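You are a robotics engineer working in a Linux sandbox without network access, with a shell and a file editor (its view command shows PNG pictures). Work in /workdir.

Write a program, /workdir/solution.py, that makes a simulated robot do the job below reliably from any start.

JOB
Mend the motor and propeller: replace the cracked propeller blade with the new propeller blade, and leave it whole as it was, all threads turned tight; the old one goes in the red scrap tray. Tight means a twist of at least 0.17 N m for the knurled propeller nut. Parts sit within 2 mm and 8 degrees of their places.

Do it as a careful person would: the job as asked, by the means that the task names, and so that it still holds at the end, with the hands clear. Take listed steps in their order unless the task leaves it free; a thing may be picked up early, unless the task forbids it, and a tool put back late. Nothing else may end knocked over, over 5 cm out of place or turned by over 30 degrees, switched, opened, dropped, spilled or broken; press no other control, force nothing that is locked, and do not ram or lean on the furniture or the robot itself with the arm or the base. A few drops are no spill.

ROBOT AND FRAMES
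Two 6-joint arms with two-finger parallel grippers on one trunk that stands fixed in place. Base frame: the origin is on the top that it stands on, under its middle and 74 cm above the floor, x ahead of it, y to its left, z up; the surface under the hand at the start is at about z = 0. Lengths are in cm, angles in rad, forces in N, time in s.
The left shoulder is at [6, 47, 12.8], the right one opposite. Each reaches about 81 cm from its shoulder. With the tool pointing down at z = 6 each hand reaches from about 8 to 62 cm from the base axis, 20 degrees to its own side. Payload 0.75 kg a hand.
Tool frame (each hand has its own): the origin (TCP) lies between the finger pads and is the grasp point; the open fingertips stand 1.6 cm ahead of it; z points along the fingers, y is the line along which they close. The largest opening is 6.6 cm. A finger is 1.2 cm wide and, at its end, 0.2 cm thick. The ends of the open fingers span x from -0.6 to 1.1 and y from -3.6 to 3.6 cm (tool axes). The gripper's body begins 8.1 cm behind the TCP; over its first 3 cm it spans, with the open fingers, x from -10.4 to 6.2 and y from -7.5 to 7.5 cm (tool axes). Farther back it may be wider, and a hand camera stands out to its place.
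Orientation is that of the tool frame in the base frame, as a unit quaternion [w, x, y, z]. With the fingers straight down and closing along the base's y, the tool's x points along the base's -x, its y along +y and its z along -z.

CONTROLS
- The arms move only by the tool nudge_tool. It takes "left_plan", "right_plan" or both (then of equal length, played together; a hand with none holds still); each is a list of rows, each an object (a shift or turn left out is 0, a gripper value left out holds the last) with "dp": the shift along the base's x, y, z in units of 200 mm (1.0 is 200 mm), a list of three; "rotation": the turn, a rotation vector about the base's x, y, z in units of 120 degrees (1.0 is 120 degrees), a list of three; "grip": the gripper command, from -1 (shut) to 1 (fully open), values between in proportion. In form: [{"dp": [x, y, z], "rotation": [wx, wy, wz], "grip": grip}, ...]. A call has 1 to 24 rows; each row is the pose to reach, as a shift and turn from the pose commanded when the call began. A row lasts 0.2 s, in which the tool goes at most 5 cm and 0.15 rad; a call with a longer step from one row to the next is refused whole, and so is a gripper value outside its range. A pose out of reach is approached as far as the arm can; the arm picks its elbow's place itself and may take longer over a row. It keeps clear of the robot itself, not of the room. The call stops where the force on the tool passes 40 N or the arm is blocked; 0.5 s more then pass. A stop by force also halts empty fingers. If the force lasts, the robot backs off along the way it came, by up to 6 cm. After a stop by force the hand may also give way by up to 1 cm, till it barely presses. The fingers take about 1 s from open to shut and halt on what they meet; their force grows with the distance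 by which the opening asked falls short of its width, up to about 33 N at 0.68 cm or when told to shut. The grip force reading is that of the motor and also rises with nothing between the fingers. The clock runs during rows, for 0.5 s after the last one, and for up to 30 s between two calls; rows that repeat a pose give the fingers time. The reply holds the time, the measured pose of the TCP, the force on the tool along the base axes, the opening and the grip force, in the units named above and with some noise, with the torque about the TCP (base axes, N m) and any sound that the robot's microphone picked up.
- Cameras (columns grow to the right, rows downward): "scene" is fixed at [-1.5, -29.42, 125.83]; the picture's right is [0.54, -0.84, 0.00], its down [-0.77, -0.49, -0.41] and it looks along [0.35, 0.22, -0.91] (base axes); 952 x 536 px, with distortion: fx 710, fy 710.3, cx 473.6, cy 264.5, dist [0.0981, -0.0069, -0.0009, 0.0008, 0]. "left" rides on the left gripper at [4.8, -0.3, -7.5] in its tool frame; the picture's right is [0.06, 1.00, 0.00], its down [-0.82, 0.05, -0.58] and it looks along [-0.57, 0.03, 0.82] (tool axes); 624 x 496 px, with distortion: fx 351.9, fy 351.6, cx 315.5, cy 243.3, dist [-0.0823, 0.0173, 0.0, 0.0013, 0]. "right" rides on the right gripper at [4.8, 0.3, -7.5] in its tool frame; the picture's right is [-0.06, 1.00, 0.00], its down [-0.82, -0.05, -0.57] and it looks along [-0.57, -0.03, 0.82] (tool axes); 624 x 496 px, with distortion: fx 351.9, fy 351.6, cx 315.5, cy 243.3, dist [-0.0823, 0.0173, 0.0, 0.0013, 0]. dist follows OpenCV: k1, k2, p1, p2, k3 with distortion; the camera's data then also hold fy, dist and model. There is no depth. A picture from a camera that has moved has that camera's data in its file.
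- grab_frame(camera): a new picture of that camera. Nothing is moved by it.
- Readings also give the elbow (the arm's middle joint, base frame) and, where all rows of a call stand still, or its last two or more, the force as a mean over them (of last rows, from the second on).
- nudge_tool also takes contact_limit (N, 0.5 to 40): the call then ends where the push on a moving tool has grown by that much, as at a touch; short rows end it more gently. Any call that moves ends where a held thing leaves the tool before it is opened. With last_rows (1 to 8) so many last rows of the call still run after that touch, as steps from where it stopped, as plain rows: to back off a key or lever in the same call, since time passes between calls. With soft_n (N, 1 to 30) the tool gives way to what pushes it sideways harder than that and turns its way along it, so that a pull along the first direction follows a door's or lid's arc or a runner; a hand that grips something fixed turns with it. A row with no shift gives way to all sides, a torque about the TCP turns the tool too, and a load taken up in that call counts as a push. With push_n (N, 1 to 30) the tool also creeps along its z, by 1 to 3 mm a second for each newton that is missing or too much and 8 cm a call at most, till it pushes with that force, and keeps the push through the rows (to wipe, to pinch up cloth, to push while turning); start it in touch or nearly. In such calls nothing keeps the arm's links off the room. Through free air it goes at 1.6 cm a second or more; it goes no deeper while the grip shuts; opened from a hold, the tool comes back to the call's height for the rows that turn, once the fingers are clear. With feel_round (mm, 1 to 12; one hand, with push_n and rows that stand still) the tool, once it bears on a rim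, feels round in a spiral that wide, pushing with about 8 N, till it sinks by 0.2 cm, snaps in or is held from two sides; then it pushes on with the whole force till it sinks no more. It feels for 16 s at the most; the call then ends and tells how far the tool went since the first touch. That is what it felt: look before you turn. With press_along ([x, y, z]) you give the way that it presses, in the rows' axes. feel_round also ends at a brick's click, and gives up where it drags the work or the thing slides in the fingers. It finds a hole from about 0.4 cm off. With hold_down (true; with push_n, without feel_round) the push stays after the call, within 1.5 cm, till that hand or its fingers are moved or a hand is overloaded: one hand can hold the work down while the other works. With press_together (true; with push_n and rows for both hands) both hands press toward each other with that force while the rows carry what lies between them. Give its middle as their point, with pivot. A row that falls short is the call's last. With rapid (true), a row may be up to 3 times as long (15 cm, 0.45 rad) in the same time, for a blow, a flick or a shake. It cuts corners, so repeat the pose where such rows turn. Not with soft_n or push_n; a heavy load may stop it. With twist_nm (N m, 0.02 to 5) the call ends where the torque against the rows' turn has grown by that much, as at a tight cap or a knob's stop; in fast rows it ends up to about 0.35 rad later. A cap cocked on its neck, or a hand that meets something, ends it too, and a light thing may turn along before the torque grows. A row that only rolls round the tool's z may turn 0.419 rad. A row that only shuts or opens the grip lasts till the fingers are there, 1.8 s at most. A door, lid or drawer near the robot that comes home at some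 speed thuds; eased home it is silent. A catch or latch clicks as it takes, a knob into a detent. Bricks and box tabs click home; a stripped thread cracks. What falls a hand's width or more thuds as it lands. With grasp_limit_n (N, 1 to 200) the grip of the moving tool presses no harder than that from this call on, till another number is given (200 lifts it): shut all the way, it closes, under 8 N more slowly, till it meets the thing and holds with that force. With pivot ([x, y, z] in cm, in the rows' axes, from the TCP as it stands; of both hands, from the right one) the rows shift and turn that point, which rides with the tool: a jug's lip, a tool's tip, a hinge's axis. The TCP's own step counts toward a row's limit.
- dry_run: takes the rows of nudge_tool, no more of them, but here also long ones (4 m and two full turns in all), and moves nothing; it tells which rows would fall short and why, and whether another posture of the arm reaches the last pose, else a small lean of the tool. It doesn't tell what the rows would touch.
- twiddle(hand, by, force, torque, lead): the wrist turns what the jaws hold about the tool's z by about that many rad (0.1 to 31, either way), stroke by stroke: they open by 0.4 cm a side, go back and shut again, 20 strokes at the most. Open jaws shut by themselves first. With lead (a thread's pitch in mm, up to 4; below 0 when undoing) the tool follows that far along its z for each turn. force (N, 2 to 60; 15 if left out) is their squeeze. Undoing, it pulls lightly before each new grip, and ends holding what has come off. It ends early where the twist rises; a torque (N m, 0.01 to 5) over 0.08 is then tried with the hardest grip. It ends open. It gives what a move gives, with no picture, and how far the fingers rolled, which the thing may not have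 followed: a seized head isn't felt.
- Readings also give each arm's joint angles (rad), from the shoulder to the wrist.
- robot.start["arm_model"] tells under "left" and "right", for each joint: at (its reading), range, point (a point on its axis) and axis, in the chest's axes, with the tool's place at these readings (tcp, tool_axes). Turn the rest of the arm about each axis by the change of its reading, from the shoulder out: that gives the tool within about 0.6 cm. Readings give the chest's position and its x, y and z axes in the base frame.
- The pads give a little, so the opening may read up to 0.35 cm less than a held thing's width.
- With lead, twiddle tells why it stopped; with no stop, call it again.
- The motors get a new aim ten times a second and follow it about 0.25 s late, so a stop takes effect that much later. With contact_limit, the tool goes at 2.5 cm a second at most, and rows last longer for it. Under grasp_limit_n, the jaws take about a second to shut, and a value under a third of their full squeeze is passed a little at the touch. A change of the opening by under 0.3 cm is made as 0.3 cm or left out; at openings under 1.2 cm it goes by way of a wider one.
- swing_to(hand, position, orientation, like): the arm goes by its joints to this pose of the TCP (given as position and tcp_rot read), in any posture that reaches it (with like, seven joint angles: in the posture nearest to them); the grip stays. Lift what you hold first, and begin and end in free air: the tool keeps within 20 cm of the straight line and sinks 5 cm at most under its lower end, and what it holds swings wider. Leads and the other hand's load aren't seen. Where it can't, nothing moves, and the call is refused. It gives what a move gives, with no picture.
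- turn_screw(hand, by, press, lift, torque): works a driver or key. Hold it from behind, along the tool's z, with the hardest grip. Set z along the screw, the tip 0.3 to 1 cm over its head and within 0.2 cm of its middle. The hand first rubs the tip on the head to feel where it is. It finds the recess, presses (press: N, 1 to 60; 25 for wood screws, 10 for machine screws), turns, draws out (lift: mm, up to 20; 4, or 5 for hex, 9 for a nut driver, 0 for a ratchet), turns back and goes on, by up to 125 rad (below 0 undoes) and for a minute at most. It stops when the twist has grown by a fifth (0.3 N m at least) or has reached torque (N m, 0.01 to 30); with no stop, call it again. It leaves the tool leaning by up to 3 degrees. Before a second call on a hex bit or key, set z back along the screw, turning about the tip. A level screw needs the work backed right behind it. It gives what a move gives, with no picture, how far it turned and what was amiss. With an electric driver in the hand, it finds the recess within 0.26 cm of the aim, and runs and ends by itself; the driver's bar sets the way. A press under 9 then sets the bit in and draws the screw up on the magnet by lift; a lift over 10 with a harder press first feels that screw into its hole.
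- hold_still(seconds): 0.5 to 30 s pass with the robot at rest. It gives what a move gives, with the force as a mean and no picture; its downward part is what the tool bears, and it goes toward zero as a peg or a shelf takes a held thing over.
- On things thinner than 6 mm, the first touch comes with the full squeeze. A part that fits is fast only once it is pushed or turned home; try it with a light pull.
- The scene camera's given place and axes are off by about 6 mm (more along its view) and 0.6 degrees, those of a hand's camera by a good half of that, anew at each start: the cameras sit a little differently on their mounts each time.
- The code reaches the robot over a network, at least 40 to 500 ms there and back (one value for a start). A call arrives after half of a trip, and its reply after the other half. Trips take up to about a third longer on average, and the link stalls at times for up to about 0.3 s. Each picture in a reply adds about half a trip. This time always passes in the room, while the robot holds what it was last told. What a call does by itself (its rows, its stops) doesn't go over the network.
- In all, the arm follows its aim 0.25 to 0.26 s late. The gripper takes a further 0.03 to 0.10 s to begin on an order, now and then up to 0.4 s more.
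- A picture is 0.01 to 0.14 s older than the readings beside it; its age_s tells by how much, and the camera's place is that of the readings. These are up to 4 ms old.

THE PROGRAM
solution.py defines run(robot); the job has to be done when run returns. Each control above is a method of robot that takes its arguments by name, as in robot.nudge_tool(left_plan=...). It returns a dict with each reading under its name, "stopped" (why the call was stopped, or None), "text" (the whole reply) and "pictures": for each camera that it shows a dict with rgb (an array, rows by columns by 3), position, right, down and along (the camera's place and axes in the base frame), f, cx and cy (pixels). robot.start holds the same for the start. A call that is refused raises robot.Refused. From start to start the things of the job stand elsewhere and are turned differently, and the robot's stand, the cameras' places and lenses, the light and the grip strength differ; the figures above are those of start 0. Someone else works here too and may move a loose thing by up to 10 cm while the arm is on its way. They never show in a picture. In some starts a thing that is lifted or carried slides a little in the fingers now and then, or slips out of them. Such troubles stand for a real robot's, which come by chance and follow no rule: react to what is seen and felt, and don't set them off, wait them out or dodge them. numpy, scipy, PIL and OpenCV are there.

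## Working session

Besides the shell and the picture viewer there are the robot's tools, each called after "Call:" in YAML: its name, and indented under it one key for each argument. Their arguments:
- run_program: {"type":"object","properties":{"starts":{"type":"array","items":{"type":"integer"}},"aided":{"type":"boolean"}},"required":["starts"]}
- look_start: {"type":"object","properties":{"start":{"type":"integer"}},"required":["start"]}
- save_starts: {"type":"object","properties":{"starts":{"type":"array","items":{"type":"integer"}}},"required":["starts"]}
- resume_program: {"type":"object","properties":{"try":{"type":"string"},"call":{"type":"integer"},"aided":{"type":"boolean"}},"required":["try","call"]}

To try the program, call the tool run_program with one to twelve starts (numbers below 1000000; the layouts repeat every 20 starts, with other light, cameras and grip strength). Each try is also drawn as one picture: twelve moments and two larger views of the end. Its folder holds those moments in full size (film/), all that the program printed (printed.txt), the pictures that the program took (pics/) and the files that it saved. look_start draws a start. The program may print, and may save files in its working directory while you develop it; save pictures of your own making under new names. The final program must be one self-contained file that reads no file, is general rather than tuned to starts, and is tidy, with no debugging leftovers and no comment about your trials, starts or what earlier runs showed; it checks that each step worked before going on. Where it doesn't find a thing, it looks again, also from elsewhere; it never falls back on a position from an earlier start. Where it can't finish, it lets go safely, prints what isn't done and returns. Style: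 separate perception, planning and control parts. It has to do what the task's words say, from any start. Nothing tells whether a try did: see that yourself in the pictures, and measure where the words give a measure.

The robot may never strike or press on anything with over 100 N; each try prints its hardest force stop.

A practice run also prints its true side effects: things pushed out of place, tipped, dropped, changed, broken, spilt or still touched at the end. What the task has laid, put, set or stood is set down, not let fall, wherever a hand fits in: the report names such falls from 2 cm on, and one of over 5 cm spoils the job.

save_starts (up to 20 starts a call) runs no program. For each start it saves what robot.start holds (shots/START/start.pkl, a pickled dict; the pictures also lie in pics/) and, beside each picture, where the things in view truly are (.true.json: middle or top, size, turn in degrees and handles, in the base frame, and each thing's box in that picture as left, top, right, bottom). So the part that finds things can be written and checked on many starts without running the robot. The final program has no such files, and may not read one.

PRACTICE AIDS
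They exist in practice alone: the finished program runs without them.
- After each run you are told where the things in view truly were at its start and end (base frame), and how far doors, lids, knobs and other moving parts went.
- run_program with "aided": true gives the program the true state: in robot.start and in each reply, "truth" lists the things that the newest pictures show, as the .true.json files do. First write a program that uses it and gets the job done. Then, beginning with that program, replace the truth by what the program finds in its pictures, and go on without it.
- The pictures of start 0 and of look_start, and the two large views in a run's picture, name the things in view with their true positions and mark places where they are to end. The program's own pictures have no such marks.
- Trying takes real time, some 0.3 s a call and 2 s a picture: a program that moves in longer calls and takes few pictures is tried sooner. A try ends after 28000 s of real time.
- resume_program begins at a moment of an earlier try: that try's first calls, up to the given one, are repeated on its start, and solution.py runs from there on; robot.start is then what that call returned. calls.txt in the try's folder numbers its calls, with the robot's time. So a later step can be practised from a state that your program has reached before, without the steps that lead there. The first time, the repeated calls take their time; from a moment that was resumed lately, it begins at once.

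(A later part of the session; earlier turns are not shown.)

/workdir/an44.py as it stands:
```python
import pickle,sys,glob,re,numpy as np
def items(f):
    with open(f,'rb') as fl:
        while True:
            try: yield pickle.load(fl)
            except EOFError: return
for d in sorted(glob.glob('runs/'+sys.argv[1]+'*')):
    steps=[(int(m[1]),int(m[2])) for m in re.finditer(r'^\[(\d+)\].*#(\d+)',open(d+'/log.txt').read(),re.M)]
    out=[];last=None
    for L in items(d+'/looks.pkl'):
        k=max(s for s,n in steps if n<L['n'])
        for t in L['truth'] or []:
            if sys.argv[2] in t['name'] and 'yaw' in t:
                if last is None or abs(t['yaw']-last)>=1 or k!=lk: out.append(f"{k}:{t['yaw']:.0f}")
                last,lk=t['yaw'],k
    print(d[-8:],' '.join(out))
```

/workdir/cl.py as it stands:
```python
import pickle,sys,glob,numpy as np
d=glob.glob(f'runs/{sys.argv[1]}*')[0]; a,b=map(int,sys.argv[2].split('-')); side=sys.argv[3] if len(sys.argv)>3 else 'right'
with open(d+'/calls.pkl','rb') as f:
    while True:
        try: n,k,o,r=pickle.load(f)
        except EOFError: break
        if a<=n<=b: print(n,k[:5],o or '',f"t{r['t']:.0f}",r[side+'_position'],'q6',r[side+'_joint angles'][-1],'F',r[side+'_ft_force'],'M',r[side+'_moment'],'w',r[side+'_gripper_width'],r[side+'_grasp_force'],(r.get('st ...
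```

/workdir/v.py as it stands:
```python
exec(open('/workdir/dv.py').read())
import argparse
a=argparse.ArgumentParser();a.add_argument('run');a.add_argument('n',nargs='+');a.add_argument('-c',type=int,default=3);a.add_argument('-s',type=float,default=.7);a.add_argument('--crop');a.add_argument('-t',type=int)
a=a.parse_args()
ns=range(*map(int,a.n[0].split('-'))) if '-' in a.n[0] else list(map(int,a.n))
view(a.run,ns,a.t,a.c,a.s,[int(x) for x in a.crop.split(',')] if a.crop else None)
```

Call:
run_program:
  starts: [152,153,154,155,156,157,158,159,160,161,162,163]
  aided: true

```text
start 152: the program ran to its end; ended at 452 s after 304 calls; force stops 0; side effects: motor bell is still touched; prop blade is still touched; prop blade is still touched; picture: runs/073_start152/film.png
truly, at the start (base frame, cm): black cross mount middle [33.0, -1.5, 4.8], turned -90.0 degrees; red motor bell middle [33.0, -1.5, 8.8], turned -90.0 degrees; silver drive collar middle [33.0, -1.5, 8.2], turned -90.0 degrees; grey propeller hub middle [33.0, -1.5, 9.2], turned -180.0 degrees; propeller blade middle [41.5, 16.4, 1.5], turned -90.0 degrees; propeller blade middle [36.1, -6.8, 9.3], turned -60.0 degrees; propeller blade middle [36.1, 3.8, 9.3], turned 60.0 degrees; blue hub plate middle [33.0, -1.5, 10.1], turned -90.0 degrees; white spinner back plate middle [33.0, -1.5, 10.9], turned -90.0 degrees; orange spinner middle [33.0, -1.5, 13.3], turned -90.0 degrees; cracked propeller blade middle [26.9, -1.5, 9.3], turned 180.0 degrees; red scrap tray top [47.0, -2.2, 1.6], turned -75.0 degrees; motor stand middle [33.0, -1.5, 3.0], turned -90.0 degrees; motor building board middle [37.0, -1.5, 0.6], turned -90.0 degrees; red scrap tray middle [47.0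, -2.2, 2.3], turned 105.0 degrees; motor leaflet middle [66.8, 6.4, 13.3], turned -90.0 degrees
truly, at the end (base frame, cm): black cross mount middle [32.9, -1.4, 4.7], turned -90.0 degrees; red motor bell middle [32.8, -1.3, 8.8], turned 24.0 degrees; silver drive collar middle [32.8, -1.2, 8.2], turned 25.0 degrees; grey propeller hub middle [32.8, -1.2, 9.2], turned -64.0 degrees; propeller blade middle [16.1, -20.1, 0.3], turned -90.0 degrees; propeller blade middle [36.1, 4.0, 9.2], turned 58.0 degrees; propeller blade middle [26.7, -1.0, 9.2], turned 179.0 degrees; blue hub plate middle [23.4, -13.9, 1.6], turned 24.0 degrees; white spinner back plate middle [32.7, -21.5, 1.7], turned 23.0 degrees; brass washer middle [31.1, -27.1, 1.5], turned 25.0 degrees; knurled propeller nut middle [25.5, -20.1, 1.8], turned 100.0 degrees; orange spinner middle [23.7, -25.7, 3.7], turned 25.0 degrees; cracked propeller blade middle [38.7, -8.7, 1.5], turned -152.0 degrees; red scrap tray top [47.0, -2.1, 1.6], turned -75.0 degrees; motor stand middle [33.0, -1.4, 3.0], turned -90.0 degrees; motor building board middle [37.0, -1.4, 0.6], turned -90.0 degrees
  STOP 296 stopped in row 2 (right hand): the held thing left the tool; the commanded pose 
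Trying again: a part has slipped out of the fingers.
   lost cracked blade [ 0.45 -1.18 15.41] 0.0 # 296
FAILED 11 304 NoRoom('there is no room for the hand') drive:2034|attempt:1404|attempt:1401|_rec2:2050|recover:1419|retrieve:1439|drag_free:1325|close_in:1294|grasp_for:814|best_of:739

start 153: the program ran to its end; ended at 1385 s after 836 calls; force stops 0; side effects: none; picture: runs/073_start153/film.png
truly, at the start (base frame, cm): black cross mount middle [33.0, -1.5, 4.8], turned -90.0 degrees; red motor bell middle [33.0, -1.5, 8.8], turned -90.0 degrees; silver drive collar middle [33.0, -1.5, 8.2], turned -90.0 degrees; grey propeller hub middle [33.0, -1.5, 9.2], turned -180.0 degrees; propeller blade middle [41.5, 16.4, 1.5], turned -90.0 degrees; propeller blade middle [36.1, -6.8, 9.3], turned -60.0 degrees; propeller blade middle [36.1, 3.8, 9.3], turned 60.0 degrees; blue hub plate middle [33.0, -1.5, 10.1], turned -90.0 degrees; white spinner back plate middle [33.0, -1.5, 10.9], turned -90.0 degrees; orange spinner middle [33.0, -1.5, 13.3], turned -90.0 degrees; cracked propeller blade middle [26.9, -1.5, 9.3], turned 180.0 degrees; red scrap tray top [46.4, -1.6, 1.6], turned -119.0 degrees; motor stand middle [33.0, -1.5, 3.0], turned -90.0 degrees; motor building board middle [37.0, -1.5, 0.6], turned -90.0 degrees; red scrap tray middle [46.4, -1.6, 2.3], turned 61.0 degrees; blue club t-shirt middle [30.1, -48.2, 5.3], its own corners (two of the hem, then the upper outer ends) [[42.1, -46.1, 5.5], [41.7, -52.6, 5.0], [33.0, -55.2, 5.1], [33.5, -41.0, 5.3]], the middle of its top edge [42.6, -48.2, 4.9], 27% lying open
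truly, at the end (base frame, cm): black cross mount middle [33.0, -1.4, 4.8], turned -90.0 degrees; copper wound stator middle [33.0, -1.4, 5.6], turned -89.0 degrees; red motor bell middle [33.1, -1.3, 8.8], turned -87.0 degrees; silver drive collar middle [33.1, -1.4, 8.2], turned -83.0 degrees; grey propeller hub middle [33.1, -1.4, 9.2], turned -173.0 degrees; propeller blade middle [27.0, -2.2, 9.3], turned -172.0 degrees; propeller blade middle [36.6, -6.3, 9.3], turned -54.0 degrees; propeller blade middle [35.5, 4.2, 9.3], turned 66.0 degrees; blue hub plate middle [33.1, -1.3, 10.1], turned -91.0 degrees; white spinner back plate middle [33.1, -1.3, 10.9], turned -94.0 degrees; knurled propeller nut middle [33.1, -1.3, 12.5], turned 116.0 degrees; orange spinner middle [33.1, -1.3, 13.3], turned -103.0 degrees; cracked propeller blade middle [45.5, -2.1, 1.9], turned 68.0 degrees; red scrap tray top [46.4, -1.5, 1.6], turned -119.0 degrees; blue club t-shirt middle [30.1, -48.2, 5.3], its own corners (two of the hem, then the upper outer ends) [[42.1, -46.1, 5.5], [41.7, -52.6, 5.0], [33.0, -55.2, 5.1], [33.5, -41.0, 5.3]], the middle of its top edge [42.6, -48.2, 4.9], 27% lying open; motor stand middle [33.0, -1.4, 3.0], turned -90.0 degrees
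  STOP 69 stopped in row 2 (right hand): the held thing left the tool; the commanded pose 
Trying again: a part has slipped out of the fingers.
   lost new blade [-10.38   8.47   5.37] 0.0 # 69
Trying again: the spinner does not snap on.
   lost spinner [-0.07  0.12 11.9 ] 4.6 # 783
END #836 t1385 p88

start 154: the program ran to its end; ended at 1060 s after 725 calls; force stops 0; side effects: none; picture: runs/073_start154/film.png
truly, at the start (base frame, cm): black cross mount middle [33.0, -1.5, 4.8], turned -90.0 degrees; red motor bell middle [33.0, -1.5, 8.8], turned -90.0 degrees; silver drive collar middle [33.0, -1.5, 8.2], turned -90.0 degrees; grey propeller hub middle [33.0, -1.5, 9.2], turned 180.0 degrees; propeller blade middle [41.5, 16.4, 1.5], turned -90.0 degrees; propeller blade middle [36.1, -6.8, 9.3], turned -60.0 degrees; propeller blade middle [36.1, 3.8, 9.3], turned 60.0 degrees; blue hub plate middle [33.0, -1.5, 10.1], turned -90.0 degrees; white spinner back plate middle [33.0, -1.5, 10.9], turned -90.0 degrees; orange spinner middle [33.0, -1.5, 13.3], turned -90.0 degrees; cracked propeller blade middle [26.9, -1.5, 9.3], turned -180.0 degrees; red scrap tray top [45.5, -20.5, 1.6], turned 90.0 degrees; motor stand middle [33.0, -1.5, 3.0], turned -90.0 degrees; red scrap tray middle [45.5, -20.5, 2.3], turned -90.0 degrees; motor building board middle [37.0, -1.5, 0.6], turned -90.0 degrees; blue club t-shirt middle [30.0, -48.2, 5.3], its own corners (two of the hem, then the upper outer ends) [[42.1, -46.1, 5.5], [41.7, -52.6, 5.0], [33.0, -55.3, 5.1], [33.5, -41.0, 5.3]], the middle of its top edge [42.6, -48.2, 4.9], 27% lying open
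truly, at the end (base frame, cm): black cross mount middle [32.8, -1.3, 4.8], turned -90.0 degrees; copper wound stator middle [32.8, -1.3, 5.6], turned -106.0 degrees; red motor bell middle [32.8, -1.3, 8.8], turned 28.0 degrees; silver drive collar middle [32.7, -1.3, 8.2], turned 35.0 degrees; grey propeller hub middle [32.8, -1.3, 9.2], turned -61.0 degrees; propeller blade middle [35.7, -6.7, 9.3], turned -62.0 degrees; propeller blade middle [35.7, 4.1, 9.3], turned 62.0 degrees; propeller blade middle [26.6, -1.0, 9.3], turned 177.0 degrees; blue hub plate middle [32.7, -1.3, 10.1], turned 22.0 degrees; white spinner back plate middle [32.7, -1.3, 10.9], turned 22.0 degrees; knurled propeller nut middle [32.8, -1.3, 12.5], turned -138.0 degrees; orange spinner middle [32.8, -1.3, 13.3], turned -94.0 degrees; cracked propeller blade middle [45.0, -20.9, 1.9], turned 97.0 degrees; red scrap tray top [45.9, -20.3, 1.6], turned 90.0 degrees; red scrap tray middle [45.9, -20.3, 2.3], turned -90.0 degrees; blue club t-shirt middle [30.0, -48.2, 5.3], its own corners (two of the hem, then the upper outer ends) [[42.1, -46.1, 5.5], [41.7, -52.6, 5.0], [33.0, -55.3, 5.1], [33.5, -41.0, 5.3]], the middle of its top edge [42.6, -48.2, 4.9], 27% lying open
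END #725 t1060 p73

start 155: the program ran to its end; ended at 912 s after 712 calls; force stops 0; side effects: none; picture: runs/073_start155/film.png
truly, at the start (base frame, cm): black cross mount middle [33.0, -1.5, 4.8], turned -90.0 degrees; red motor bell middle [33.0, -1.5, 8.8], turned -90.0 degrees; silver drive collar middle [33.0, -1.5, 8.2], turned -90.0 degrees; grey propeller hub middle [33.0, -1.5, 9.2], turned 180.0 degrees; propeller blade middle [41.5, 16.4, 1.5], turned -90.0 degrees; propeller blade middle [36.1, -6.8, 9.3], turned -60.0 degrees; propeller blade middle [36.1, 3.8, 9.3], turned 60.0 degrees; blue hub plate middle [33.0, -1.5, 10.1], turned -90.0 degrees; white spinner back plate middle [33.0, -1.5, 10.9], turned -90.0 degrees; orange spinner middle [33.0, -1.5, 13.3], turned -90.0 degrees; cracked propeller blade middle [26.9, -1.5, 9.3], turned 180.0 degrees; red scrap tray top [38.0, -14.9, 1.6], turned -3.0 degrees; red scrap tray middle [38.0, -14.9, 2.3], turned 177.0 degrees; motor stand middle [33.0, -1.5, 3.0], turned -90.0 degrees; motor building board middle [37.0, -1.5, 0.6], turned -90.0 degrees; blue club t-shirt middle [30.0, -48.2, 5.3], its own corners (two of the hem, then the upper outer ends) [[42.1, -46.1, 5.5], [41.7, -52.6, 5.0], [33.0, -55.3, 5.1], [33.5, -41.0, 5.3]], the middle of its top edge [42.6, -48.2, 4.9], 27% lying open
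truly, at the end (base frame, cm): black cross mount middle [32.9, -1.3, 4.8], turned -90.0 degrees; copper wound stator middle [32.9, -1.3, 5.6], turned -90.0 degrees; red motor bell middle [32.8, -1.2, 8.8], turned -90.0 degrees; silver drive collar middle [32.8, -1.2, 8.2], turned -88.0 degrees; grey propeller hub middle [32.8, -1.2, 9.2], turned -179.0 degrees; propeller blade middle [26.7, -1.5, 9.3], turned -177.0 degrees; propeller blade middle [35.8, -6.5, 9.3], turned -61.0 degrees; propeller blade middle [35.6, 4.2, 9.3], turned 63.0 degrees; blue hub plate middle [32.8, -1.2, 10.1], turned -84.0 degrees; white spinner back plate middle [32.8, -1.2, 10.9], turned -80.0 degrees; knurled propeller nut middle [32.8, -1.2, 12.5], turned 103.0 degrees; orange spinner middle [32.8, -1.2, 13.3], turned -90.0 degrees; cracked propeller blade middle [36.7, -15.5, 1.9], turned -6.0 degrees; red scrap tray top [37.8, -15.0, 1.6], turned -2.0 degrees; red scrap tray middle [37.8, -15.0, 2.3], turned 178.0 degrees; motor stand middle [32.9, -1.3, 3.0], turned -90.0 degrees
END #712 t912 p73

start 156: the program ran to its end; ended at 1082 s after 788 calls; force stops 0; side effects: none; picture: runs/073_start156/film.png
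truly, at the start (base frame, cm): black cross mount middle [33.0, -1.5, 4.8], turned -90.0 degrees; red motor bell middle [33.0, -1.5, 8.8], turned -90.0 degrees; silver drive collar middle [33.0, -1.5, 8.2], turned -90.0 degrees; grey propeller hub middle [33.0, -1.5, 9.2], turned -180.0 degrees; propeller blade middle [41.5, 16.4, 1.5], turned -90.0 degrees; propeller blade middle [36.1, -6.8, 9.3], turned -60.0 degrees; propeller blade middle [36.1, 3.8, 9.3], turned 60.0 degrees; white spinner back plate middle [33.0, -1.5, 10.9], turned -90.0 degrees; orange spinner middle [33.0, -1.5, 13.3], turned -90.0 degrees; cracked propeller blade middle [26.9, -1.5, 9.3], turned -180.0 degrees; red scrap tray top [45.5, -20.5, 1.6], turned 90.0 degrees; motor stand middle [33.0, -1.5, 3.0], turned -90.0 degrees; motor building board middle [37.0, -1.5, 0.6], turned -90.0 degrees; red scrap tray middle [45.5, -20.5, 2.3], turned -90.0 degrees; motor leaflet middle [65.8, 3.9, 13.3], turned -91.0 degrees
truly, at the end (base frame, cm): black cross mount middle [32.9, -1.3, 4.8], turned -90.0 degrees; copper wound stator middle [32.9, -1.3, 5.6], turned -115.0 degrees; red motor bell middle [32.9, -1.2, 8.8], turned 25.0 degrees; silver drive collar middle [32.9, -1.2, 8.2], turned 30.0 degrees; grey propeller hub middle [32.9, -1.2, 9.2], turned -61.0 degrees; propeller blade middle [35.8, -6.5, 9.3], turned -61.0 degrees; propeller blade middle [36.1, 4.0, 9.3], turned 58.0 degrees; propeller blade middle [26.8, -0.9, 9.3], turned 177.0 degrees; blue hub plate middle [32.9, -1.3, 10.1], turned 30.0 degrees; white spinner back plate middle [32.9, -1.2, 10.9], turned 26.0 degrees; knurled propeller nut middle [32.9, -1.2, 12.5], turned -137.0 degrees; orange spinner middle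 [32.9, -1.2, 13.3], turned -92.0 degrees; cracked propeller blade middle [45.0, -20.7, 1.9], turned 97.0 degrees; red scrap tray top [45.6, -20.4, 1.6], turned 90.0 degrees; red scrap tray middle [45.6, -20.4, 2.3], turned -90.0 degrees; blue club t-shirt middle [30.1, -48.2, 5.3], its own corners (two of the hem, then the upper outer ends) [[42.1, -46.1, 5.5], [41.7, -52.6, 5.0], [33.0, -55.2, 5.1], [33.5, -41.0, 5.3]], the middle of its top edge [42.6, -48.2, 4.9], 27% lying open
END #788 t1082 p79

start 157: the program ran to its end; ended at 1342 s after 804 calls; force stops 0; side effects: none; picture: runs/073_start157/film.png
truly, at the start (base frame, cm): black cross mount middle [33.0, -1.5, 4.8], turned -90.0 degrees; red motor bell middle [33.0, -1.5, 8.8], turned -90.0 degrees; silver drive collar middle [33.0, -1.5, 8.2], turned -90.0 degrees; grey propeller hub middle [33.0, -1.5, 9.2], turned 180.0 degrees; propeller blade middle [41.5, 16.4, 1.5], turned -90.0 degrees; propeller blade middle [36.1, -6.8, 9.3], turned -60.0 degrees; propeller blade middle [36.1, 3.8, 9.3], turned 60.0 degrees; blue hub plate middle [33.0, -1.5, 10.1], turned -90.0 degrees; white spinner back plate middle [33.0, -1.5, 10.9], turned -90.0 degrees; orange spinner middle [33.0, -1.5, 13.3], turned -90.0 degrees; cracked propeller blade middle [26.9, -1.5, 9.3], turned -180.0 degrees; red scrap tray top [45.5, -20.5, 1.6], turned 90.0 degrees; motor stand middle [33.0, -1.5, 3.0], turned -90.0 degrees; red scrap tray middle [45.5, -20.5, 2.3], turned -90.0 degrees; motor building board middle [37.0, -1.5, 0.6], turned -90.0 degrees; motor leaflet middle [66.1, -4.4, 13.3], turned -88.0 degrees
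truly, at the end (base frame, cm): black cross mount middle [32.8, -1.2, 4.8], turned -90.0 degrees; copper wound stator middle [32.8, -1.2, 5.6], turned -90.0 degrees; red motor bell middle [32.8, -1.1, 8.8], turned -92.0 degrees; silver drive collar middle [32.8, -1.2, 8.2], turned -90.0 degrees; grey propeller hub middle [32.8, -1.2, 9.2], turned -177.0 degrees; propeller blade middle [26.7, -1.7, 9.3], turned -175.0 degrees; propeller blade middle [36.0, -6.4, 9.3], turned -58.0 degrees; propeller blade middle [35.4, 4.4, 9.3], turned 65.0 degrees; blue hub plate middle [32.8, -1.1, 10.1], turned -93.0 degrees; white spinner back plate middle [32.8, -1.1, 10.9], turned -104.0 degrees; knurled propeller nut middle [32.8, -1.1, 12.5], turned 111.0 degrees; orange spinner middle [32.8, -1.1, 13.3], turned -91.0 degrees; cracked propeller blade middle [44.3, -21.0, 1.9], turned 96.0 degrees; red scrap tray top [45.0, -20.5, 1.6], turned 88.0 degrees; red scrap tray middle [45.0, -20.5, 2.3], turned -92.0 degrees; blue club t-shirt middle [30.0, -48.2, 5.3], its own corners (two of the hem, then the upper outer ends) [[42.1, -46.1, 5.5], [41.7, -52.6, 5.0], [33.0, -55.3, 5.1], [33.5, -41.0, 5.3]], the middle of its top edge [42.6, -48.2, 4.9], 27% lying open
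END #804 t1341 p75

start 158: the program ran to its end; ended at 1215 s after 780 calls; force stops 0; side effects: none; picture: runs/073_start158/film.png
truly, at the start (base frame, cm): black cross mount middle [33.0, -6.5, 4.8], turned -90.0 degrees; red motor bell middle [33.0, -6.5, 8.8], turned -90.0 degrees; silver drive collar middle [33.0, -6.5, 8.2], turned -90.0 degrees; grey propeller hub middle [33.0, -6.5, 9.2], turned 180.0 degrees; propeller blade middle [41.5, 11.4, 1.5], turned -90.0 degrees; propeller blade middle [36.1, -11.8, 9.3], turned -60.0 degrees; propeller blade middle [36.1, -1.2, 9.3], turned 60.0 degrees; blue hub plate middle [33.0, -6.5, 10.1], turned -90.0 degrees; white spinner back plate middle [33.0, -6.5, 10.9], turned -90.0 degrees; orange spinner middle [33.0, -6.5, 13.3], turned -90.0 degrees; cracked propeller blade middle [26.9, -6.5, 9.3], turned -180.0 degrees; red scrap tray top [45.5, -25.5, 1.6], turned 90.0 degrees; red scrap tray middle [45.5, -25.5, 2.3], turned -90.0 degrees; motor stand middle [33.0, -6.5, 3.0], turned -90.0 degrees; motor building board middle [37.0, -6.5, 0.6], turned -90.0 degrees; blue club t-shirt middle [30.0, -53.2, 5.3], its own corners (two of the hem, then the upper outer ends) [[42.1, -51.1, 5.5], [41.7, -57.6, 5.0], [33.0, -60.3, 5.1], [33.5, -46.0, 5.3]], the middle of its top edge [42.6, -53.2, 4.9], 27% lying open
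truly, at the end (base frame, cm): black cross mount middle [32.8, -6.3, 4.8], turned -90.0 degrees; copper wound stator middle [32.8, -6.4, 5.6], turned -163.0 degrees; red motor bell middle [32.8, -6.3, 8.8], turned -82.0 degrees; silver drive collar middle [32.7, -6.3, 8.2], turned -85.0 degrees; grey propeller hub middle [32.7, -6.3, 9.2], turned -175.0 degrees; propeller blade middle [26.6, -6.9, 9.3], turned -175.0 degrees; propeller blade middle [36.2, -11.4, 9.3], turned -57.0 degrees; propeller blade middle [35.2, -0.7, 9.3], turned 67.0 degrees; blue hub plate middle [32.8, -6.3, 10.1], turned -82.0 degrees; white spinner back plate middle [32.8, -6.3, 10.9], turned -83.0 degrees; knurled propeller nut middle [32.8, -6.3, 12.5], turned 108.0 degrees; orange spinner middle [32.8, -6.3, 13.3], turned -87.0 degrees; cracked propeller blade middle [44.9, -25.8, 1.9], turned 96.0 degrees; red scrap tray top [45.6, -25.4, 1.6], turned 90.0 degrees; red scrap tray middle [45.6, -25.4, 2.3], turned -90.0 degrees; motor stand middle [32.8, -6.4, 3.0], turned -90.0 degrees
END #780 t1215 p74

start 159: the program ran to its end; ended at 1080 s after 726 calls; force stops 0; side effects: none; picture: runs/073_start159/film.png
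truly, at the start (base frame, cm): black cross mount middle [33.0, -1.5, 4.8], turned -90.0 degrees; red motor bell middle [33.0, -1.5, 8.8], turned -90.0 degrees; silver drive collar middle [33.0, -1.5, 8.2], turned -90.0 degrees; grey propeller hub middle [33.0, -1.5, 9.2], turned -180.0 degrees; propeller blade middle [41.5, 16.4, 1.5], turned -90.0 degrees; propeller blade middle [36.1, -6.8, 9.3], turned -60.0 degrees; propeller blade middle [36.1, 3.8, 9.3], turned 60.0 degrees; blue hub plate middle [33.0, -1.5, 10.1], turned -90.0 degrees; white spinner back plate middle [33.0, -1.5, 10.9], turned -90.0 degrees; orange spinner middle [33.0, -1.5, 13.3], turned -90.0 degrees; cracked propeller blade middle [26.9, -1.5, 9.3], turned -180.0 degrees; red scrap tray top [45.5, -20.5, 1.6], turned 90.0 degrees; motor stand middle [33.0, -1.5, 3.0], turned -90.0 degrees; red scrap tray middle [45.5, -20.5, 2.3], turned -90.0 degrees; motor building board middle [37.0, -1.5, 0.6], turned -90.0 degrees; blue club t-shirt middle [30.1, -48.2, 5.3], its own corners (two of the hem, then the upper outer ends) [[42.1, -46.1, 5.5], [41.7, -52.6, 5.0], [33.0, -55.2, 5.1], [33.5, -41.0, 5.3]], the middle of its top edge [42.6, -48.2, 4.9], 27% lying open
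truly, at the end (base frame, cm): black cross mount middle [32.9, -1.3, 4.8], turned -90.0 degrees; copper wound stator middle [32.9, -1.3, 5.6], turned -88.0 degrees; red motor bell middle [32.8, -1.2, 8.8], turned -87.0 degrees; silver drive collar middle [32.8, -1.2, 8.2], turned -88.0 degrees; grey propeller hub middle [32.8, -1.2, 9.2], turned -179.0 degrees; propeller blade middle [26.7, -1.5, 9.3], turned -177.0 degrees; propeller blade middle [35.8, -6.6, 9.3], turned -61.0 degrees; propeller blade middle [35.6, 4.2, 9.3], turned 63.0 degrees; blue hub plate middle [32.9, -1.3, 10.1], turned -92.0 degrees; white spinner back plate middle [32.9, -1.3, 10.9], turned -92.0 degrees; knurled propeller nut middle [32.8, -1.2, 12.5], turned 105.0 degrees; orange spinner middle [32.8, -1.2, 13.3], turned -91.0 degrees; cracked propeller blade middle [44.7, -21.1, 1.9], turned 97.0 degrees; red scrap tray top [45.3, -20.4, 1.6], turned 89.0 degrees; red scrap tray middle [45.3, -20.4, 2.3], turned -91.0 degrees; blue club t-shirt middle [30.1, -48.2, 5.3], its own corners (two of the hem, then the upper outer ends) [[42.1, -46.1, 5.5], [41.7, -52.6, 5.0], [33.0, -55.2, 5.1], [33.5, -41.0, 5.3]], the middle of its top edge [42.6, -48.2, 4.9], 27% lying open
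END #726 t1080 p78

start 160: the program ran to its end; ended at 1552 s after 1164 calls; force stops 0; side effects: none; picture: runs/073_start160/film.png
truly, at the start (base frame, cm): black cross mount middle [33.0, -1.5, 4.8], turned -90.0 degrees; red motor bell middle [33.0, -1.5, 8.8], turned -90.0 degrees; silver drive collar middle [33.0, -1.5, 8.2], turned -90.0 degrees; grey propeller hub middle [33.0, -1.5, 9.2], turned 180.0 degrees; propeller blade middle [41.5, 16.4, 1.5], turned -90.0 degrees; propeller blade middle [36.1, -6.8, 9.3], turned -60.0 degrees; propeller blade middle [36.1, 3.8, 9.3], turned 60.0 degrees; blue hub plate middle [33.0, -1.5, 10.1], turned -90.0 degrees; white spinner back plate middle [33.0, -1.5, 10.9], turned -90.0 degrees; orange spinner middle [33.0, -1.5, 13.3], turned -90.0 degrees; cracked propeller blade middle [26.9, -1.5, 9.3], turned -180.0 degrees; red scrap tray top [45.5, -20.5, 1.6], turned 90.0 degrees; motor stand middle [33.0, -1.5, 3.0], turned -90.0 degrees; motor building board middle [37.0, -1.5, 0.6], turned -90.0 degrees; red scrap tray middle [45.5, -20.5, 2.3], turned -90.0 degrees; blue club t-shirt middle [30.0, -48.2, 5.3], its own corners (two of the hem, then the upper outer ends) [[42.1, -46.1, 5.5], [41.7, -52.6, 5.0], [33.0, -55.3, 5.1], [33.5, -41.0, 5.3]], the middle of its top edge [42.6, -48.2, 4.9], 27% lying open
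truly, at the end (base frame, cm): black cross mount middle [32.8, -1.2, 4.8], turned -90.0 degrees; copper wound stator middle [28.2, -2.9, 5.1], turned 164.0 degrees; red motor bell middle [25.9, -5.5, 5.6], turned -55.0 degrees; silver drive collar middle [26.3, -5.1, 5.5], turned -53.0 degrees; grey propeller hub middle [25.6, -5.8, 5.7], turned 143.0 degrees; propeller blade middle [21.1, -2.7, 2.9], turned 143.0 degrees; propeller blade middle [29.4, -10.1, 3.4], turned -46.0 degrees; propeller blade middle [25.7, -5.0, 11.7], turned 83.0 degrees; blue hub plate middle [25.0, -6.5, 5.8], turned -59.0 degrees; white spinner back plate middle [24.4, -7.1, 5.9], turned -57.0 degrees; knurled propeller nut middle [23.4, -8.3, 6.1], turned 130.0 degrees; orange spinner middle [23.5, -25.6, 3.7], turned 16.0 degrees; cracked propeller blade middle [44.8, -20.9, 1.9], turned 98.0 degrees; red scrap tray top [45.4, -20.3, 1.6], turned 90.0 degrees; blue club t-shirt middle [30.0, -48.2, 5.3], its own corners (two of the hem, then the upper outer ends) [[42.1, -46.1, 5.5], [41.7, -52.6, 5.0], [33.0, -55.3, 5.1], [33.5, -41.0, 5.3]], the middle of its top edge [42.6, -48.2, 4.9], 27% lying open; red scrap tray middle [45.4, -20.3, 2.3], turned -90.0 degrees
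Trying again: the right hand does not get to its place.
   lost spinner [-0.08  0.08 13.08] 4.67 # 748
Trying again: the spinner does not snap on.
   lost spinner [-0.1   0.1  10.06] 4.67 # 890
Trying again: the spinner does not snap on.
   lost spinner [-0.2   0.09  9.73] 4.55 # 1015
Trying again: the spinner does not snap on.
   lost spinner [-0.23  0.1  10.16] 4.52 # 1147
FAILED 21 1164 Unfinished('it keeps going wrong') drive:2034|attempt:1405

start 161: the program ran to its end; ended at 971 s after 760 calls; force stops 0; side effects: none; picture: runs/073_start161/film.png
truly, at the start (base frame, cm): black cross mount middle [33.0, -6.5, 4.8], turned -90.0 degrees; red motor bell middle [33.0, -6.5, 8.8], turned -90.0 degrees; silver drive collar middle [33.0, -6.5, 8.2], turned -90.0 degrees; grey propeller hub middle [33.0, -6.5, 9.2], turned -180.0 degrees; propeller blade middle [41.5, 11.4, 1.5], turned -90.0 degrees; propeller blade middle [36.1, -11.8, 9.3], turned -60.0 degrees; propeller blade middle [36.1, -1.2, 9.3], turned 60.0 degrees; blue hub plate middle [33.0, -6.5, 10.1], turned -90.0 degrees; white spinner back plate middle [33.0, -6.5, 10.9], turned -90.0 degrees; orange spinner middle [33.0, -6.5, 13.3], turned -90.0 degrees; cracked propeller blade middle [26.9, -6.5, 9.3], turned 180.0 degrees; red scrap tray top [35.6, -18.9, 1.6], turned -173.0 degrees; red scrap tray middle [35.6, -18.9, 2.3], turned 7.0 degrees; motor stand middle [33.0, -6.5, 3.0], turned -90.0 degrees; motor building board middle [37.0, -6.5, 0.6], turned -90.0 degrees; motor leaflet middle [67.8, -8.3, 13.3], turned -90.0 degrees
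truly, at the end (base frame, cm): black cross mount middle [32.9, -6.3, 4.8], turned -90.0 degrees; copper wound stator middle [32.9, -6.3, 5.6], turned -90.0 degrees; red motor bell middle [32.9, -6.2, 8.8], turned -89.0 degrees; silver drive collar middle [32.9, -6.3, 8.2], turned -87.0 degrees; grey propeller hub middle [32.9, -6.3, 9.2], turned -176.0 degrees; propeller blade middle [26.8, -6.8, 9.3], turned -175.0 degrees; propeller blade middle [36.2, -11.4, 9.3], turned -58.0 degrees; propeller blade middle [35.4, -0.7, 9.3], turned 66.0 degrees; blue hub plate middle [32.9, -6.3, 10.1], turned -87.0 degrees; white spinner back plate middle [32.9, -6.3, 10.9], turned -84.0 degrees; knurled propeller nut middle [32.9, -6.2, 12.5], turned 115.0 degrees; orange spinner middle [32.9, -6.2, 13.3], turned -86.0 degrees; cracked propeller blade middle [34.6, -19.5, 1.9], turned 4.0 degrees; red scrap tray top [35.6, -18.8, 1.6], turned -174.0 degrees; red scrap tray middle [35.6, -18.8, 2.3], turned 6.0 degrees; motor stand middle [32.9, -6.4, 3.0], turned -90.0 degrees
END #760 t971 p72

start 162: the program ran to its end; ended at 938 s after 706 calls; force stops 0; side effects: none; picture: runs/073_start162/film.png
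truly, at the start (base frame, cm): black cross mount middle [33.0, -1.5, 4.8], turned -90.0 degrees; red motor bell middle [33.0, -1.5, 8.8], turned -90.0 degrees; silver drive collar middle [33.0, -1.5, 8.2], turned -90.0 degrees; grey propeller hub middle [33.0, -1.5, 9.2], turned 180.0 degrees; propeller blade middle [41.5, 16.4, 1.5], turned -90.0 degrees; propeller blade middle [36.1, -6.8, 9.3], turned -60.0 degrees; propeller blade middle [36.1, 3.8, 9.3], turned 60.0 degrees; blue hub plate middle [33.0, -1.5, 10.1], turned -90.0 degrees; white spinner back plate middle [33.0, -1.5, 10.9], turned -90.0 degrees; orange spinner middle [33.0, -1.5, 13.3], turned -90.0 degrees; cracked propeller blade middle [26.9, -1.5, 9.3], turned -180.0 degrees; red scrap tray top [45.5, -20.5, 1.6], turned 90.0 degrees; motor stand middle [33.0, -1.5, 3.0], turned -90.0 degrees; motor building board middle [37.0, -1.5, 0.6], turned -90.0 degrees; red scrap tray middle [45.5, -20.5, 2.3], turned -90.0 degrees; motor leaflet middle [66.5, 1.6, 13.3], turned -89.0 degrees
truly, at the end (base frame, cm): black cross mount middle [32.9, -1.3, 4.8], turned -90.0 degrees; copper wound stator middle [32.9, -1.3, 5.6], turned -93.0 degrees; red motor bell middle [32.9, -1.2, 8.8], turned -90.0 degrees; silver drive collar middle [32.8, -1.2, 8.2], turned -88.0 degrees; grey propeller hub middle [32.8, -1.2, 9.2], turned -178.0 degrees; propeller blade middle [26.7, -1.5, 9.3], turned -177.0 degrees; propeller blade middle [35.9, -6.5, 9.3], turned -60.0 degrees; propeller blade middle [35.5, 4.3, 9.3], turned 64.0 degrees; blue hub plate middle [32.8, -1.2, 10.1], turned -82.0 degrees; white spinner back plate middle [32.8, -1.2, 10.9], turned -83.0 degrees; knurled propeller nut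 middle [32.9, -1.2, 12.5], turned 111.0 degrees; orange spinner middle [32.9, -1.2, 13.3], turned -87.0 degrees; cracked propeller blade middle [44.9, -20.8, 1.9], turned 95.0 degrees; red scrap tray top [45.3, -20.4, 1.6], turned 90.0 degrees; red scrap tray middle [45.3, -20.4, 2.3], turned -90.0 degrees; motor stand middle [32.9, -1.3, 3.0], turned -90.0 degrees
END #706 t938 p71

start 163: the program ran to its end; ended at 1571 s after 1300 calls; force stops 0; side effects: none; picture: runs/073_start163/film.png
truly, at the start (base frame, cm): black cross mount middle [33.0, -6.5, 4.8], turned -90.0 degrees; red motor bell middle [33.0, -6.5, 8.8], turned -90.0 degrees; silver drive collar middle [33.0, -6.5, 8.2], turned -90.0 degrees; grey propeller hub middle [33.0, -6.5, 9.2], turned -180.0 degrees; propeller blade middle [41.5, 11.4, 1.5], turned -90.0 degrees; propeller blade middle [36.1, -11.8, 9.3], turned -60.0 degrees; propeller blade middle [36.1, -1.2, 9.3], turned 60.0 degrees; blue hub plate middle [33.0, -6.5, 10.1], turned -90.0 degrees; white spinner back plate middle [33.0, -6.5, 10.9], turned -90.0 degrees; orange spinner middle [33.0, -6.5, 13.3], turned -90.0 degrees; cracked propeller blade middle [26.9, -6.5, 9.3], turned -180.0 degrees; red scrap tray top [45.5, -25.5, 1.6], turned 90.0 degrees; motor stand middle [33.0, -6.5, 3.0], turned -90.0 degrees; motor building board middle [37.0, -6.5, 0.6], turned -90.0 degrees; red scrap tray middle [45.5, -25.5, 2.3], turned -90.0 degrees; motor leaflet middle [67.0, -8.1, 13.3], turned -90.0 degrees
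truly, at the end (base frame, cm): black cross mount middle [32.8, -6.3, 4.8], turned -90.0 degrees; copper wound stator middle [29.9, -2.7, 5.1], turned -156.0 degrees; red motor bell middle [28.3, 0.2, 5.9], turned -131.0 degrees; silver drive collar middle [28.6, -0.3, 5.7], turned -128.0 degrees; grey propeller hub middle [28.1, 0.6, 5.9], turned -158.0 degrees; propeller blade middle [22.8, -1.3, 3.4], turned -158.0 degrees; propeller blade middle [28.4, -0.5, 12.0], turned -75.0 degrees; propeller blade middle [32.7, 3.9, 3.5], turned 34.0 degrees; blue hub plate middle [27.7, 1.4, 6.1], turned -141.0 degrees; white spinner back plate middle [27.3, 2.1, 6.3], turned -141.0 degrees; knurled propeller nut middle [26.6, 3.5, 6.6], turned 71.0 degrees; orange spinner middle [23.5, -30.6, 3.7], turned 14.0 degrees; cracked propeller blade middle [45.0, -25.7, 1.9], turned 97.0 degrees; red scrap tray top [45.9, -25.2, 1.6], turned 91.0 degrees; blue club t-shirt middle [30.1, -53.2, 5.3], its own corners (two of the hem, then the upper outer ends) [[42.1, -51.1, 5.5], [41.7, -57.6, 5.0], [33.0, -60.2, 5.1], [33.5, -46.0, 5.3]], the middle of its top edge [42.6, -53.2, 4.9], 27% lying open; red scrap tray middle [45.9, -25.2, 2.3], turned -89.0 degrees
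  STOP 27 stopped in row 2 (left hand): the held thing left the tool; the commanded pose i
Trying again: a part has slipped out of the fingers.
   lost new blade [ 8.46 23.06  4.62] 0.0 # 27
Trying again: the spinner does not snap on.
   lost spinner [-0.11  0.31 10.08] 4.51 # 904
Trying again: the spinner does not snap on.
   lost spinner [-0.24  0.35 10.07] 4.42 # 1019
Trying again: the spinner does not snap on.
   lost spinner [-0.19  0.25 10.09] 4.52 # 1148
Trying again: the spinner does not snap on.
   lost spinner [-0.24  0.23 10.03] 4.53 # 1285
FAILED 21 1300 Unfinished('it keeps going wrong') drive:2034|attempt:1405
```

```bash
cd /workdir; for s in 154 156 158 160 163; do echo "=== $s"; sed -n '/^\[19\]/,/^\[21\]/p' runs/073_start$s/log.txt | cut -c1-250; done; python3 an44.py 073 stator
```

```text
=== 154
[19] let go of the bell #631 t914 p65
   633 bear 0 [0.8 0.3 1.1]
[20] turn the propeller back #640 t933 p65
   654 UNSETTLED [ 0.24 -0.1   0.2 ] [11.4 -1.2  9.7]
   660 blades [ 22. 142. 262.]
   673 blades [ 57. 177. 297.]
[21] put on the spinner #673 t988 p69
=== 156
[19] let go of the bell #695 t945 p71
   697 bear 0 [-0.4 -0.7 -0.5]
[20] turn the propeller back #704 t963 p71
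   719 UNSETTLED [ 0.35 -0.18  0.18] [10.5 -5.3  8.3]
   725 blades [ 22. 142. 262.]
   739 blades [ 58. 178. 298.]
[21] put on the spinner #739 t1017 p75
=== 158
[19] let go of the bell #684 t1055 p66
   686 bear 0 [0.6 1.4 0.1]
[20] turn the propeller back #693 t1075 p66
   706 UNSETTLED [ 0.23 -0.1   0.53] [10.9 -4.5  9.8]
   712 blades [ 91. 211. 331.]
   723 UNSETTLED [0.18 0.17 0.19] [2.8 3.7 1.2]
   728 blades [ 65. 185. 305.]
[21] put on the spinner #728 t1136 p70
=== 160
[19] let go of the bell #642 t915 p70
   644 bear 0 [-1.1  3.2  0.6]
[20] turn the propeller back #651 t934 p70
   664 UNSETTLED [ 0.31 -0.28  0.38] [ 8.6 -3.8  7.9]
   670 blades [ 68. 188. 308.]
   684 blades [ 53. 173. 293.]
   693 blades [ 67. 187. 307.]
   702 blades [ 50. 170. 290.]
[21] put on the spinner #702 t1016 p78
=== 163
[19] let go of the bell #734 t946 p72
   736 bear 0 [ 1.3 -1.7 -0.2]
[20] turn the propeller back #743 t963 p72
   758 UNSETTLED [ 0.32 -0.29  0.34] [10.2 -8.2  9.5]
   764 blades [ 80. 200. 320.]
   777 blades [ 57. 177. 297.]
[21] put on the spinner #777 t1014 p76
start152 4:-90 5:-90 6:-90 7:-90 8:-90 9:-90
start153 4:-90 5:-89 6:-89 7:-89 8:-89 9:-89 17:-89 18:-89 18:-90 20:-90 21:-90 21:-89
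start154 4:-90 5:-90 6:-90 7:-90 8:-90 9:-90 17:-87 18:-87 18:-86 20:-86 20:-106 21:-106
start155 4:-89 5:-89 6:-89 7:-89 8:-89 9:-89 17:-88 18:-88 18:-87 20:-87 20:-90 21:-90
start156 4:-90 5:-90 6:-90 7:-90 8:-90 9:-90 17:-89 18:-89 18:-88 20:-88 20:-116 20:-115 21:-115
start157 4:-90 5:-89 6:-90 6:-89 7:-89 8:-89 9:-89 17:-88 18:-88 18:-90 20:-90 21:-90
start158 4:-90 5:-89 6:-89 7:-89 8:-89 9:-89 17:-88 18:-88 18:-86 20:-86 20:-165 20:-163 21:-163
start159 4:-89 5:-89 6:-89 6:-88 7:-88 8:-88 9:-88 17:-88 18:-88 18:-87 20:-87 20:-88 21:-88
start160 4:-90 5:-90 6:-90 6:-89 7:-89 8:-89 9:-89 17:-89 18:-89 20:-89 20:173 20:172 20:175 20:174 21:174 21:175 21:154 21:179 21:166 21:165 21:164 21:163 21:164
start161 4:-90 5:-90 6:-90 7:-90 8:-90 9:-90 17:-90 18:-90 20:-90 21:-90
start162 4:-90 5:-90 6:-90 7:-90 8:-90 9:-90 17:-91 18:-91 18:-92 18:-91 20:-92 20:-93 21:-93
start163 4:-90 5:-90 6:-90 6:-89 7:-89 8:-89 9:-89 17:-87 18:-87 18:-86 20:-86 20:-170 20:-172 21:-172 21:-173 21:-171 21:-156 21:-147 21:-156
```

```bash
cd /workdir; python3 cl.py 073_start160 651-672 right | cut -c1-150; python3 cl.py 073_start162 615-640 right | cut -c1-150; grep "^\[20\]" runs/073_start162/log.txt;  python3 v.py 073 651-705 -t 160 -c 4 -s 0.6
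```

```text
651 nudge  t934 [24.48, -23.55, 21.14] q6 0.318 F [2.6, 2.8, -0.3] M [-0.09, 0.05, -0.01] w 6.61 0.0 
652 nudge  t938 [35.69, -6.61, 14.0] q6 -1.213 F [-5.2, -7.8, -2.4] M [0.06, -0.1, 0.0] w 2.99 0.2 
654 nudge  t939 [35.72, -6.31, 12.81] q6 -1.218 F [3.8, 5.9, 1.2] M [-0.11, 0.04, 0.02] w 2.99 0.1 
655 nudge  t941 [36.09, -6.42, 10.93] q6 -1.222 F [3.0, -1.3, 6.4] M [-0.12, 0.05, -0.05] w 3.02 0.4 
656 nudge  t942 [36.31, -6.64, 10.54] q6 -1.216 F [8.0, 3.6, 6.5] M [-0.21, -0.11, 0.0] w 3.02 1.2 
657 nudge  t943 [36.29, -6.66, 10.48] q6 -1.216 F [9.7, 2.9, 8.3] M [-0.11, -0.03, -0.12] w 3.02 1.5 
658 nudge  t944 [36.25, -6.71, 10.47] q6 -1.216 F [4.8, -2.4, 4.9] M [0.02, -0.31, -0.09] w 3.02 0.9 
659 nudge  t945 [36.24, -6.71, 10.48] q6 -1.216 F [9.8, 1.1, 6.5] M [-0.12, -0.21, -0.1] w 3.02 1.0 
660 nudge  t946 [36.21, -6.74, 10.46] q6 -1.22 F [11.6, 2.7, 9.1] M [-0.21, -0.15, -0.12] w 3.04 1.9 
661 nudge  t947 [36.17, -6.74, 10.48] q6 -1.22 F [10.8, 1.5, 7.3] M [-0.18, -0.23, -0.14] w 3.04 1.1 
662 nudge  t948 [36.02, -6.77, 10.59] q6 -1.22 F [1.9, -12.1, 7.0] M [-0.02, -0.34, -0.14] w 3.04 1.4 
663 nudge  t949 [36.02, -6.72, 10.65] q6 -1.22 F [8.1, -4.4, 7.3] M [-0.27, -0.21, -0.08] w 3.04 1.0 
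664 nudge  t950 [36.01, -6.67, 10.68] q6 -1.22 F [8.6, -3.8, 7.9] M [-0.18, -0.16, -0.1] w 3.04 1.4 
665 nudge  t956 [28.45, -5.54, 11.0] q6 0.024 F [2.6, 1.7, 6.9] M [-0.26, -0.05, -0.02] w 3.02 0.6 
666 nudge  t962 [25.75, -0.59, 9.8] q6 1.159 F [4.4, 9.6, 0.3] M [-0.07, 0.04, -0.01] w 2.99 0.0 
667 nudge  t963 [25.62, -1.33, 9.88] q6 1.004 F [1.6, 5.8, -1.4] M [0.14, -0.03, -0.01] w 2.99 0.0 
668 nudge  t964 [24.42, -1.12, 13.08] q6 1.004 F [0.0, 1.1, -2.6] M [0.11, -0.13, -0.01] w 2.99 0.0 
669 nudge  t967 [30.25, -3.41, 21.5] q6 -0.063 F [-6.4, -9.2, -4.5] M [0.14, -0.04, -0.01] w 6.61 0.0 
671 nudge  t970 [26.68, -2.12, 14.28] q6 0.929 F [5.0, 9.5, 1.6] M [-0.1, 0.07, 0.05] w 2.99 0.0 
615 nudge  t812 [32.97, -1.77, 13.38] q6 -2.595 F [1.6, 2.9, 0.8] M [-0.08, -0.01, -0.02] w 3.78 0.1 
616 nudge  t813 [33.0, -1.78, 13.39] q6 -2.595 F [-0.5, -1.5, -1.4] M [0.06, -0.11, 0.02] w 3.78 0.1 
617 nudge  t814 [33.01, -1.75, 13.56] q6 -2.595 F [-3.9, -5.7, -2.9] M [0.14, -0.12, -0.02] w 3.78 0.1 
618 nudge  t816 [33.0, -1.74, 13.57] q6 -2.595 F [2.4, 6.0, 1.5] M [-0.22, 0.0, -0.01] w 2.38 32.9 
619 nudge {'twist_nm': 0.1} t818 [33.02, -1.68, 13.58] q6 -1.091 F [-2.7, -3.8, 0.1] M [0.12, 0.0, -0.11] w 2.38 32.6 stopped in row 5 (right hand): t
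620 nudge  t819 [33.02, -1.69, 13.6] q6 -1.098 F [-4.0, -6.4, -2.2] M [0.21, -0.06, 0.0] w 3.78 0.0 
621 nudge  t821 [33.03, -1.68, 13.63] q6 -1.098 F [-2.6, -5.0, -2.6] M [0.16, -0.05, -0.01] w 3.78 0.0 
622 nudge  t822 [32.99, -1.69, 16.46] q6 -1.114 F [-3.9, -7.3, -4.2] M [0.15, -0.09, -0.01] w 3.78 0.1 
623 nudge  t825 [33.24, -1.67, 15.92] q6 -0.009 F [-1.4, -2.5, 0.5] M [-0.09, 0.05, 0.01] w 4.38 0.1 
624 nudge  t826 [33.31, -1.63, 15.8] q6 -0.009 F [5.2, 7.5, 2.6] M [-0.13, 0.12, 0.03] w 4.38 0.0 
626 nudge  t827 [33.16, -1.55, 15.78] q6 0.003 F [-0.9, -1.7, -2.0] M [0.12, -0.04, 0.06] w 4.38 0.0 
627 nudge  t828 [33.15, -1.55, 15.79] q6 0.003 F [-1.0, -1.4, -1.7] M [0.16, -0.06, -0.01] w 4.38 0.1 
628 nudge  t829 [33.13, -1.28, 13.81] q6 0.007 F [4.2, 6.8, 2.2] M [-0.21, 0.03, -0.04] w 4.38 0.1 
629 nudge  t830 [33.17, -1.31, 13.76] q6 0.007 F [2.5, 4.7, 1.5] M [-0.18, 0.05, -0.04] w 4.38 0.0 
630 nudge  t831 [33.22, -1.39, 13.76] q6 0.009 F [-1.4, -3.1, 0.0] M [0.28, -0.09, 0.0] w 2.38 33.3 
631 nudge  t832 [33.22, -1.43, 13.77] q6 0.093 F [-6.4, -9.9, -3.5] M [0.23, -0.11, 0.18] w 2.38 32.8 
632 nudge  t833 [33.26, -1.4, 13.76] q6 0.188 F [3.5, 5.1, 3.8] M [-0.23, 0.15, 0.26] w 2.38 33.4 
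633 nudge  t834 [33.38, -1.34, 13.76] q6 0.295 F [6.4, 8.6, 7.0] M [-0.17, 0.1, 0.17] w 2.38 32.8 
634 nudge  t834 [33.42, -1.35, 13.76] q6 0.391 F [4.8, 6.3, 3.7] M [-0.16, 0.04, 0.16] w 2.33 33.0 
635 nudge  t835 [33.43, -1.39, 13.75] q6 0.483 F [6.8, 8.8, 4.9] M [-0.09, 0.06, 0.3] w 2.33 33.5 
636 nudge  t836 [33.45, -1.42, 13.74] q6 0.585 F [6.1, 8.7, 5.4] M [-0.07, 0.06, 0.31] w 2.33 33.7 
637 nudge  t837 [33.48, -1.44, 13.75] q6 0.675 F [2.3, 1.9, 1.4] M [-0.01, -0.04, 0.42] w 2.33 33.3 
638 nudge  t838 [33.42, -1.48, 13.62] q6 0.703 F [4.8, 7.0, 3.1] M [-0.16, 0.03, 0.04] w 3.83 0.1 
639 nudge  t839 [33.35, -1.55, 16.17] q6 0.703 F [-6.7, -10.4, -4.8] M [0.17, -0.08, -0.01] w 3.83 0.2 
640 nudge  t842 [25.13, -23.73, 21.1] q6 0.389 F [3.8, 4.0, 2.7] M [-0.14, 0.11, -0.01] w 6.6 0.1 
[20] turn the propeller back #648 t856 p65
```

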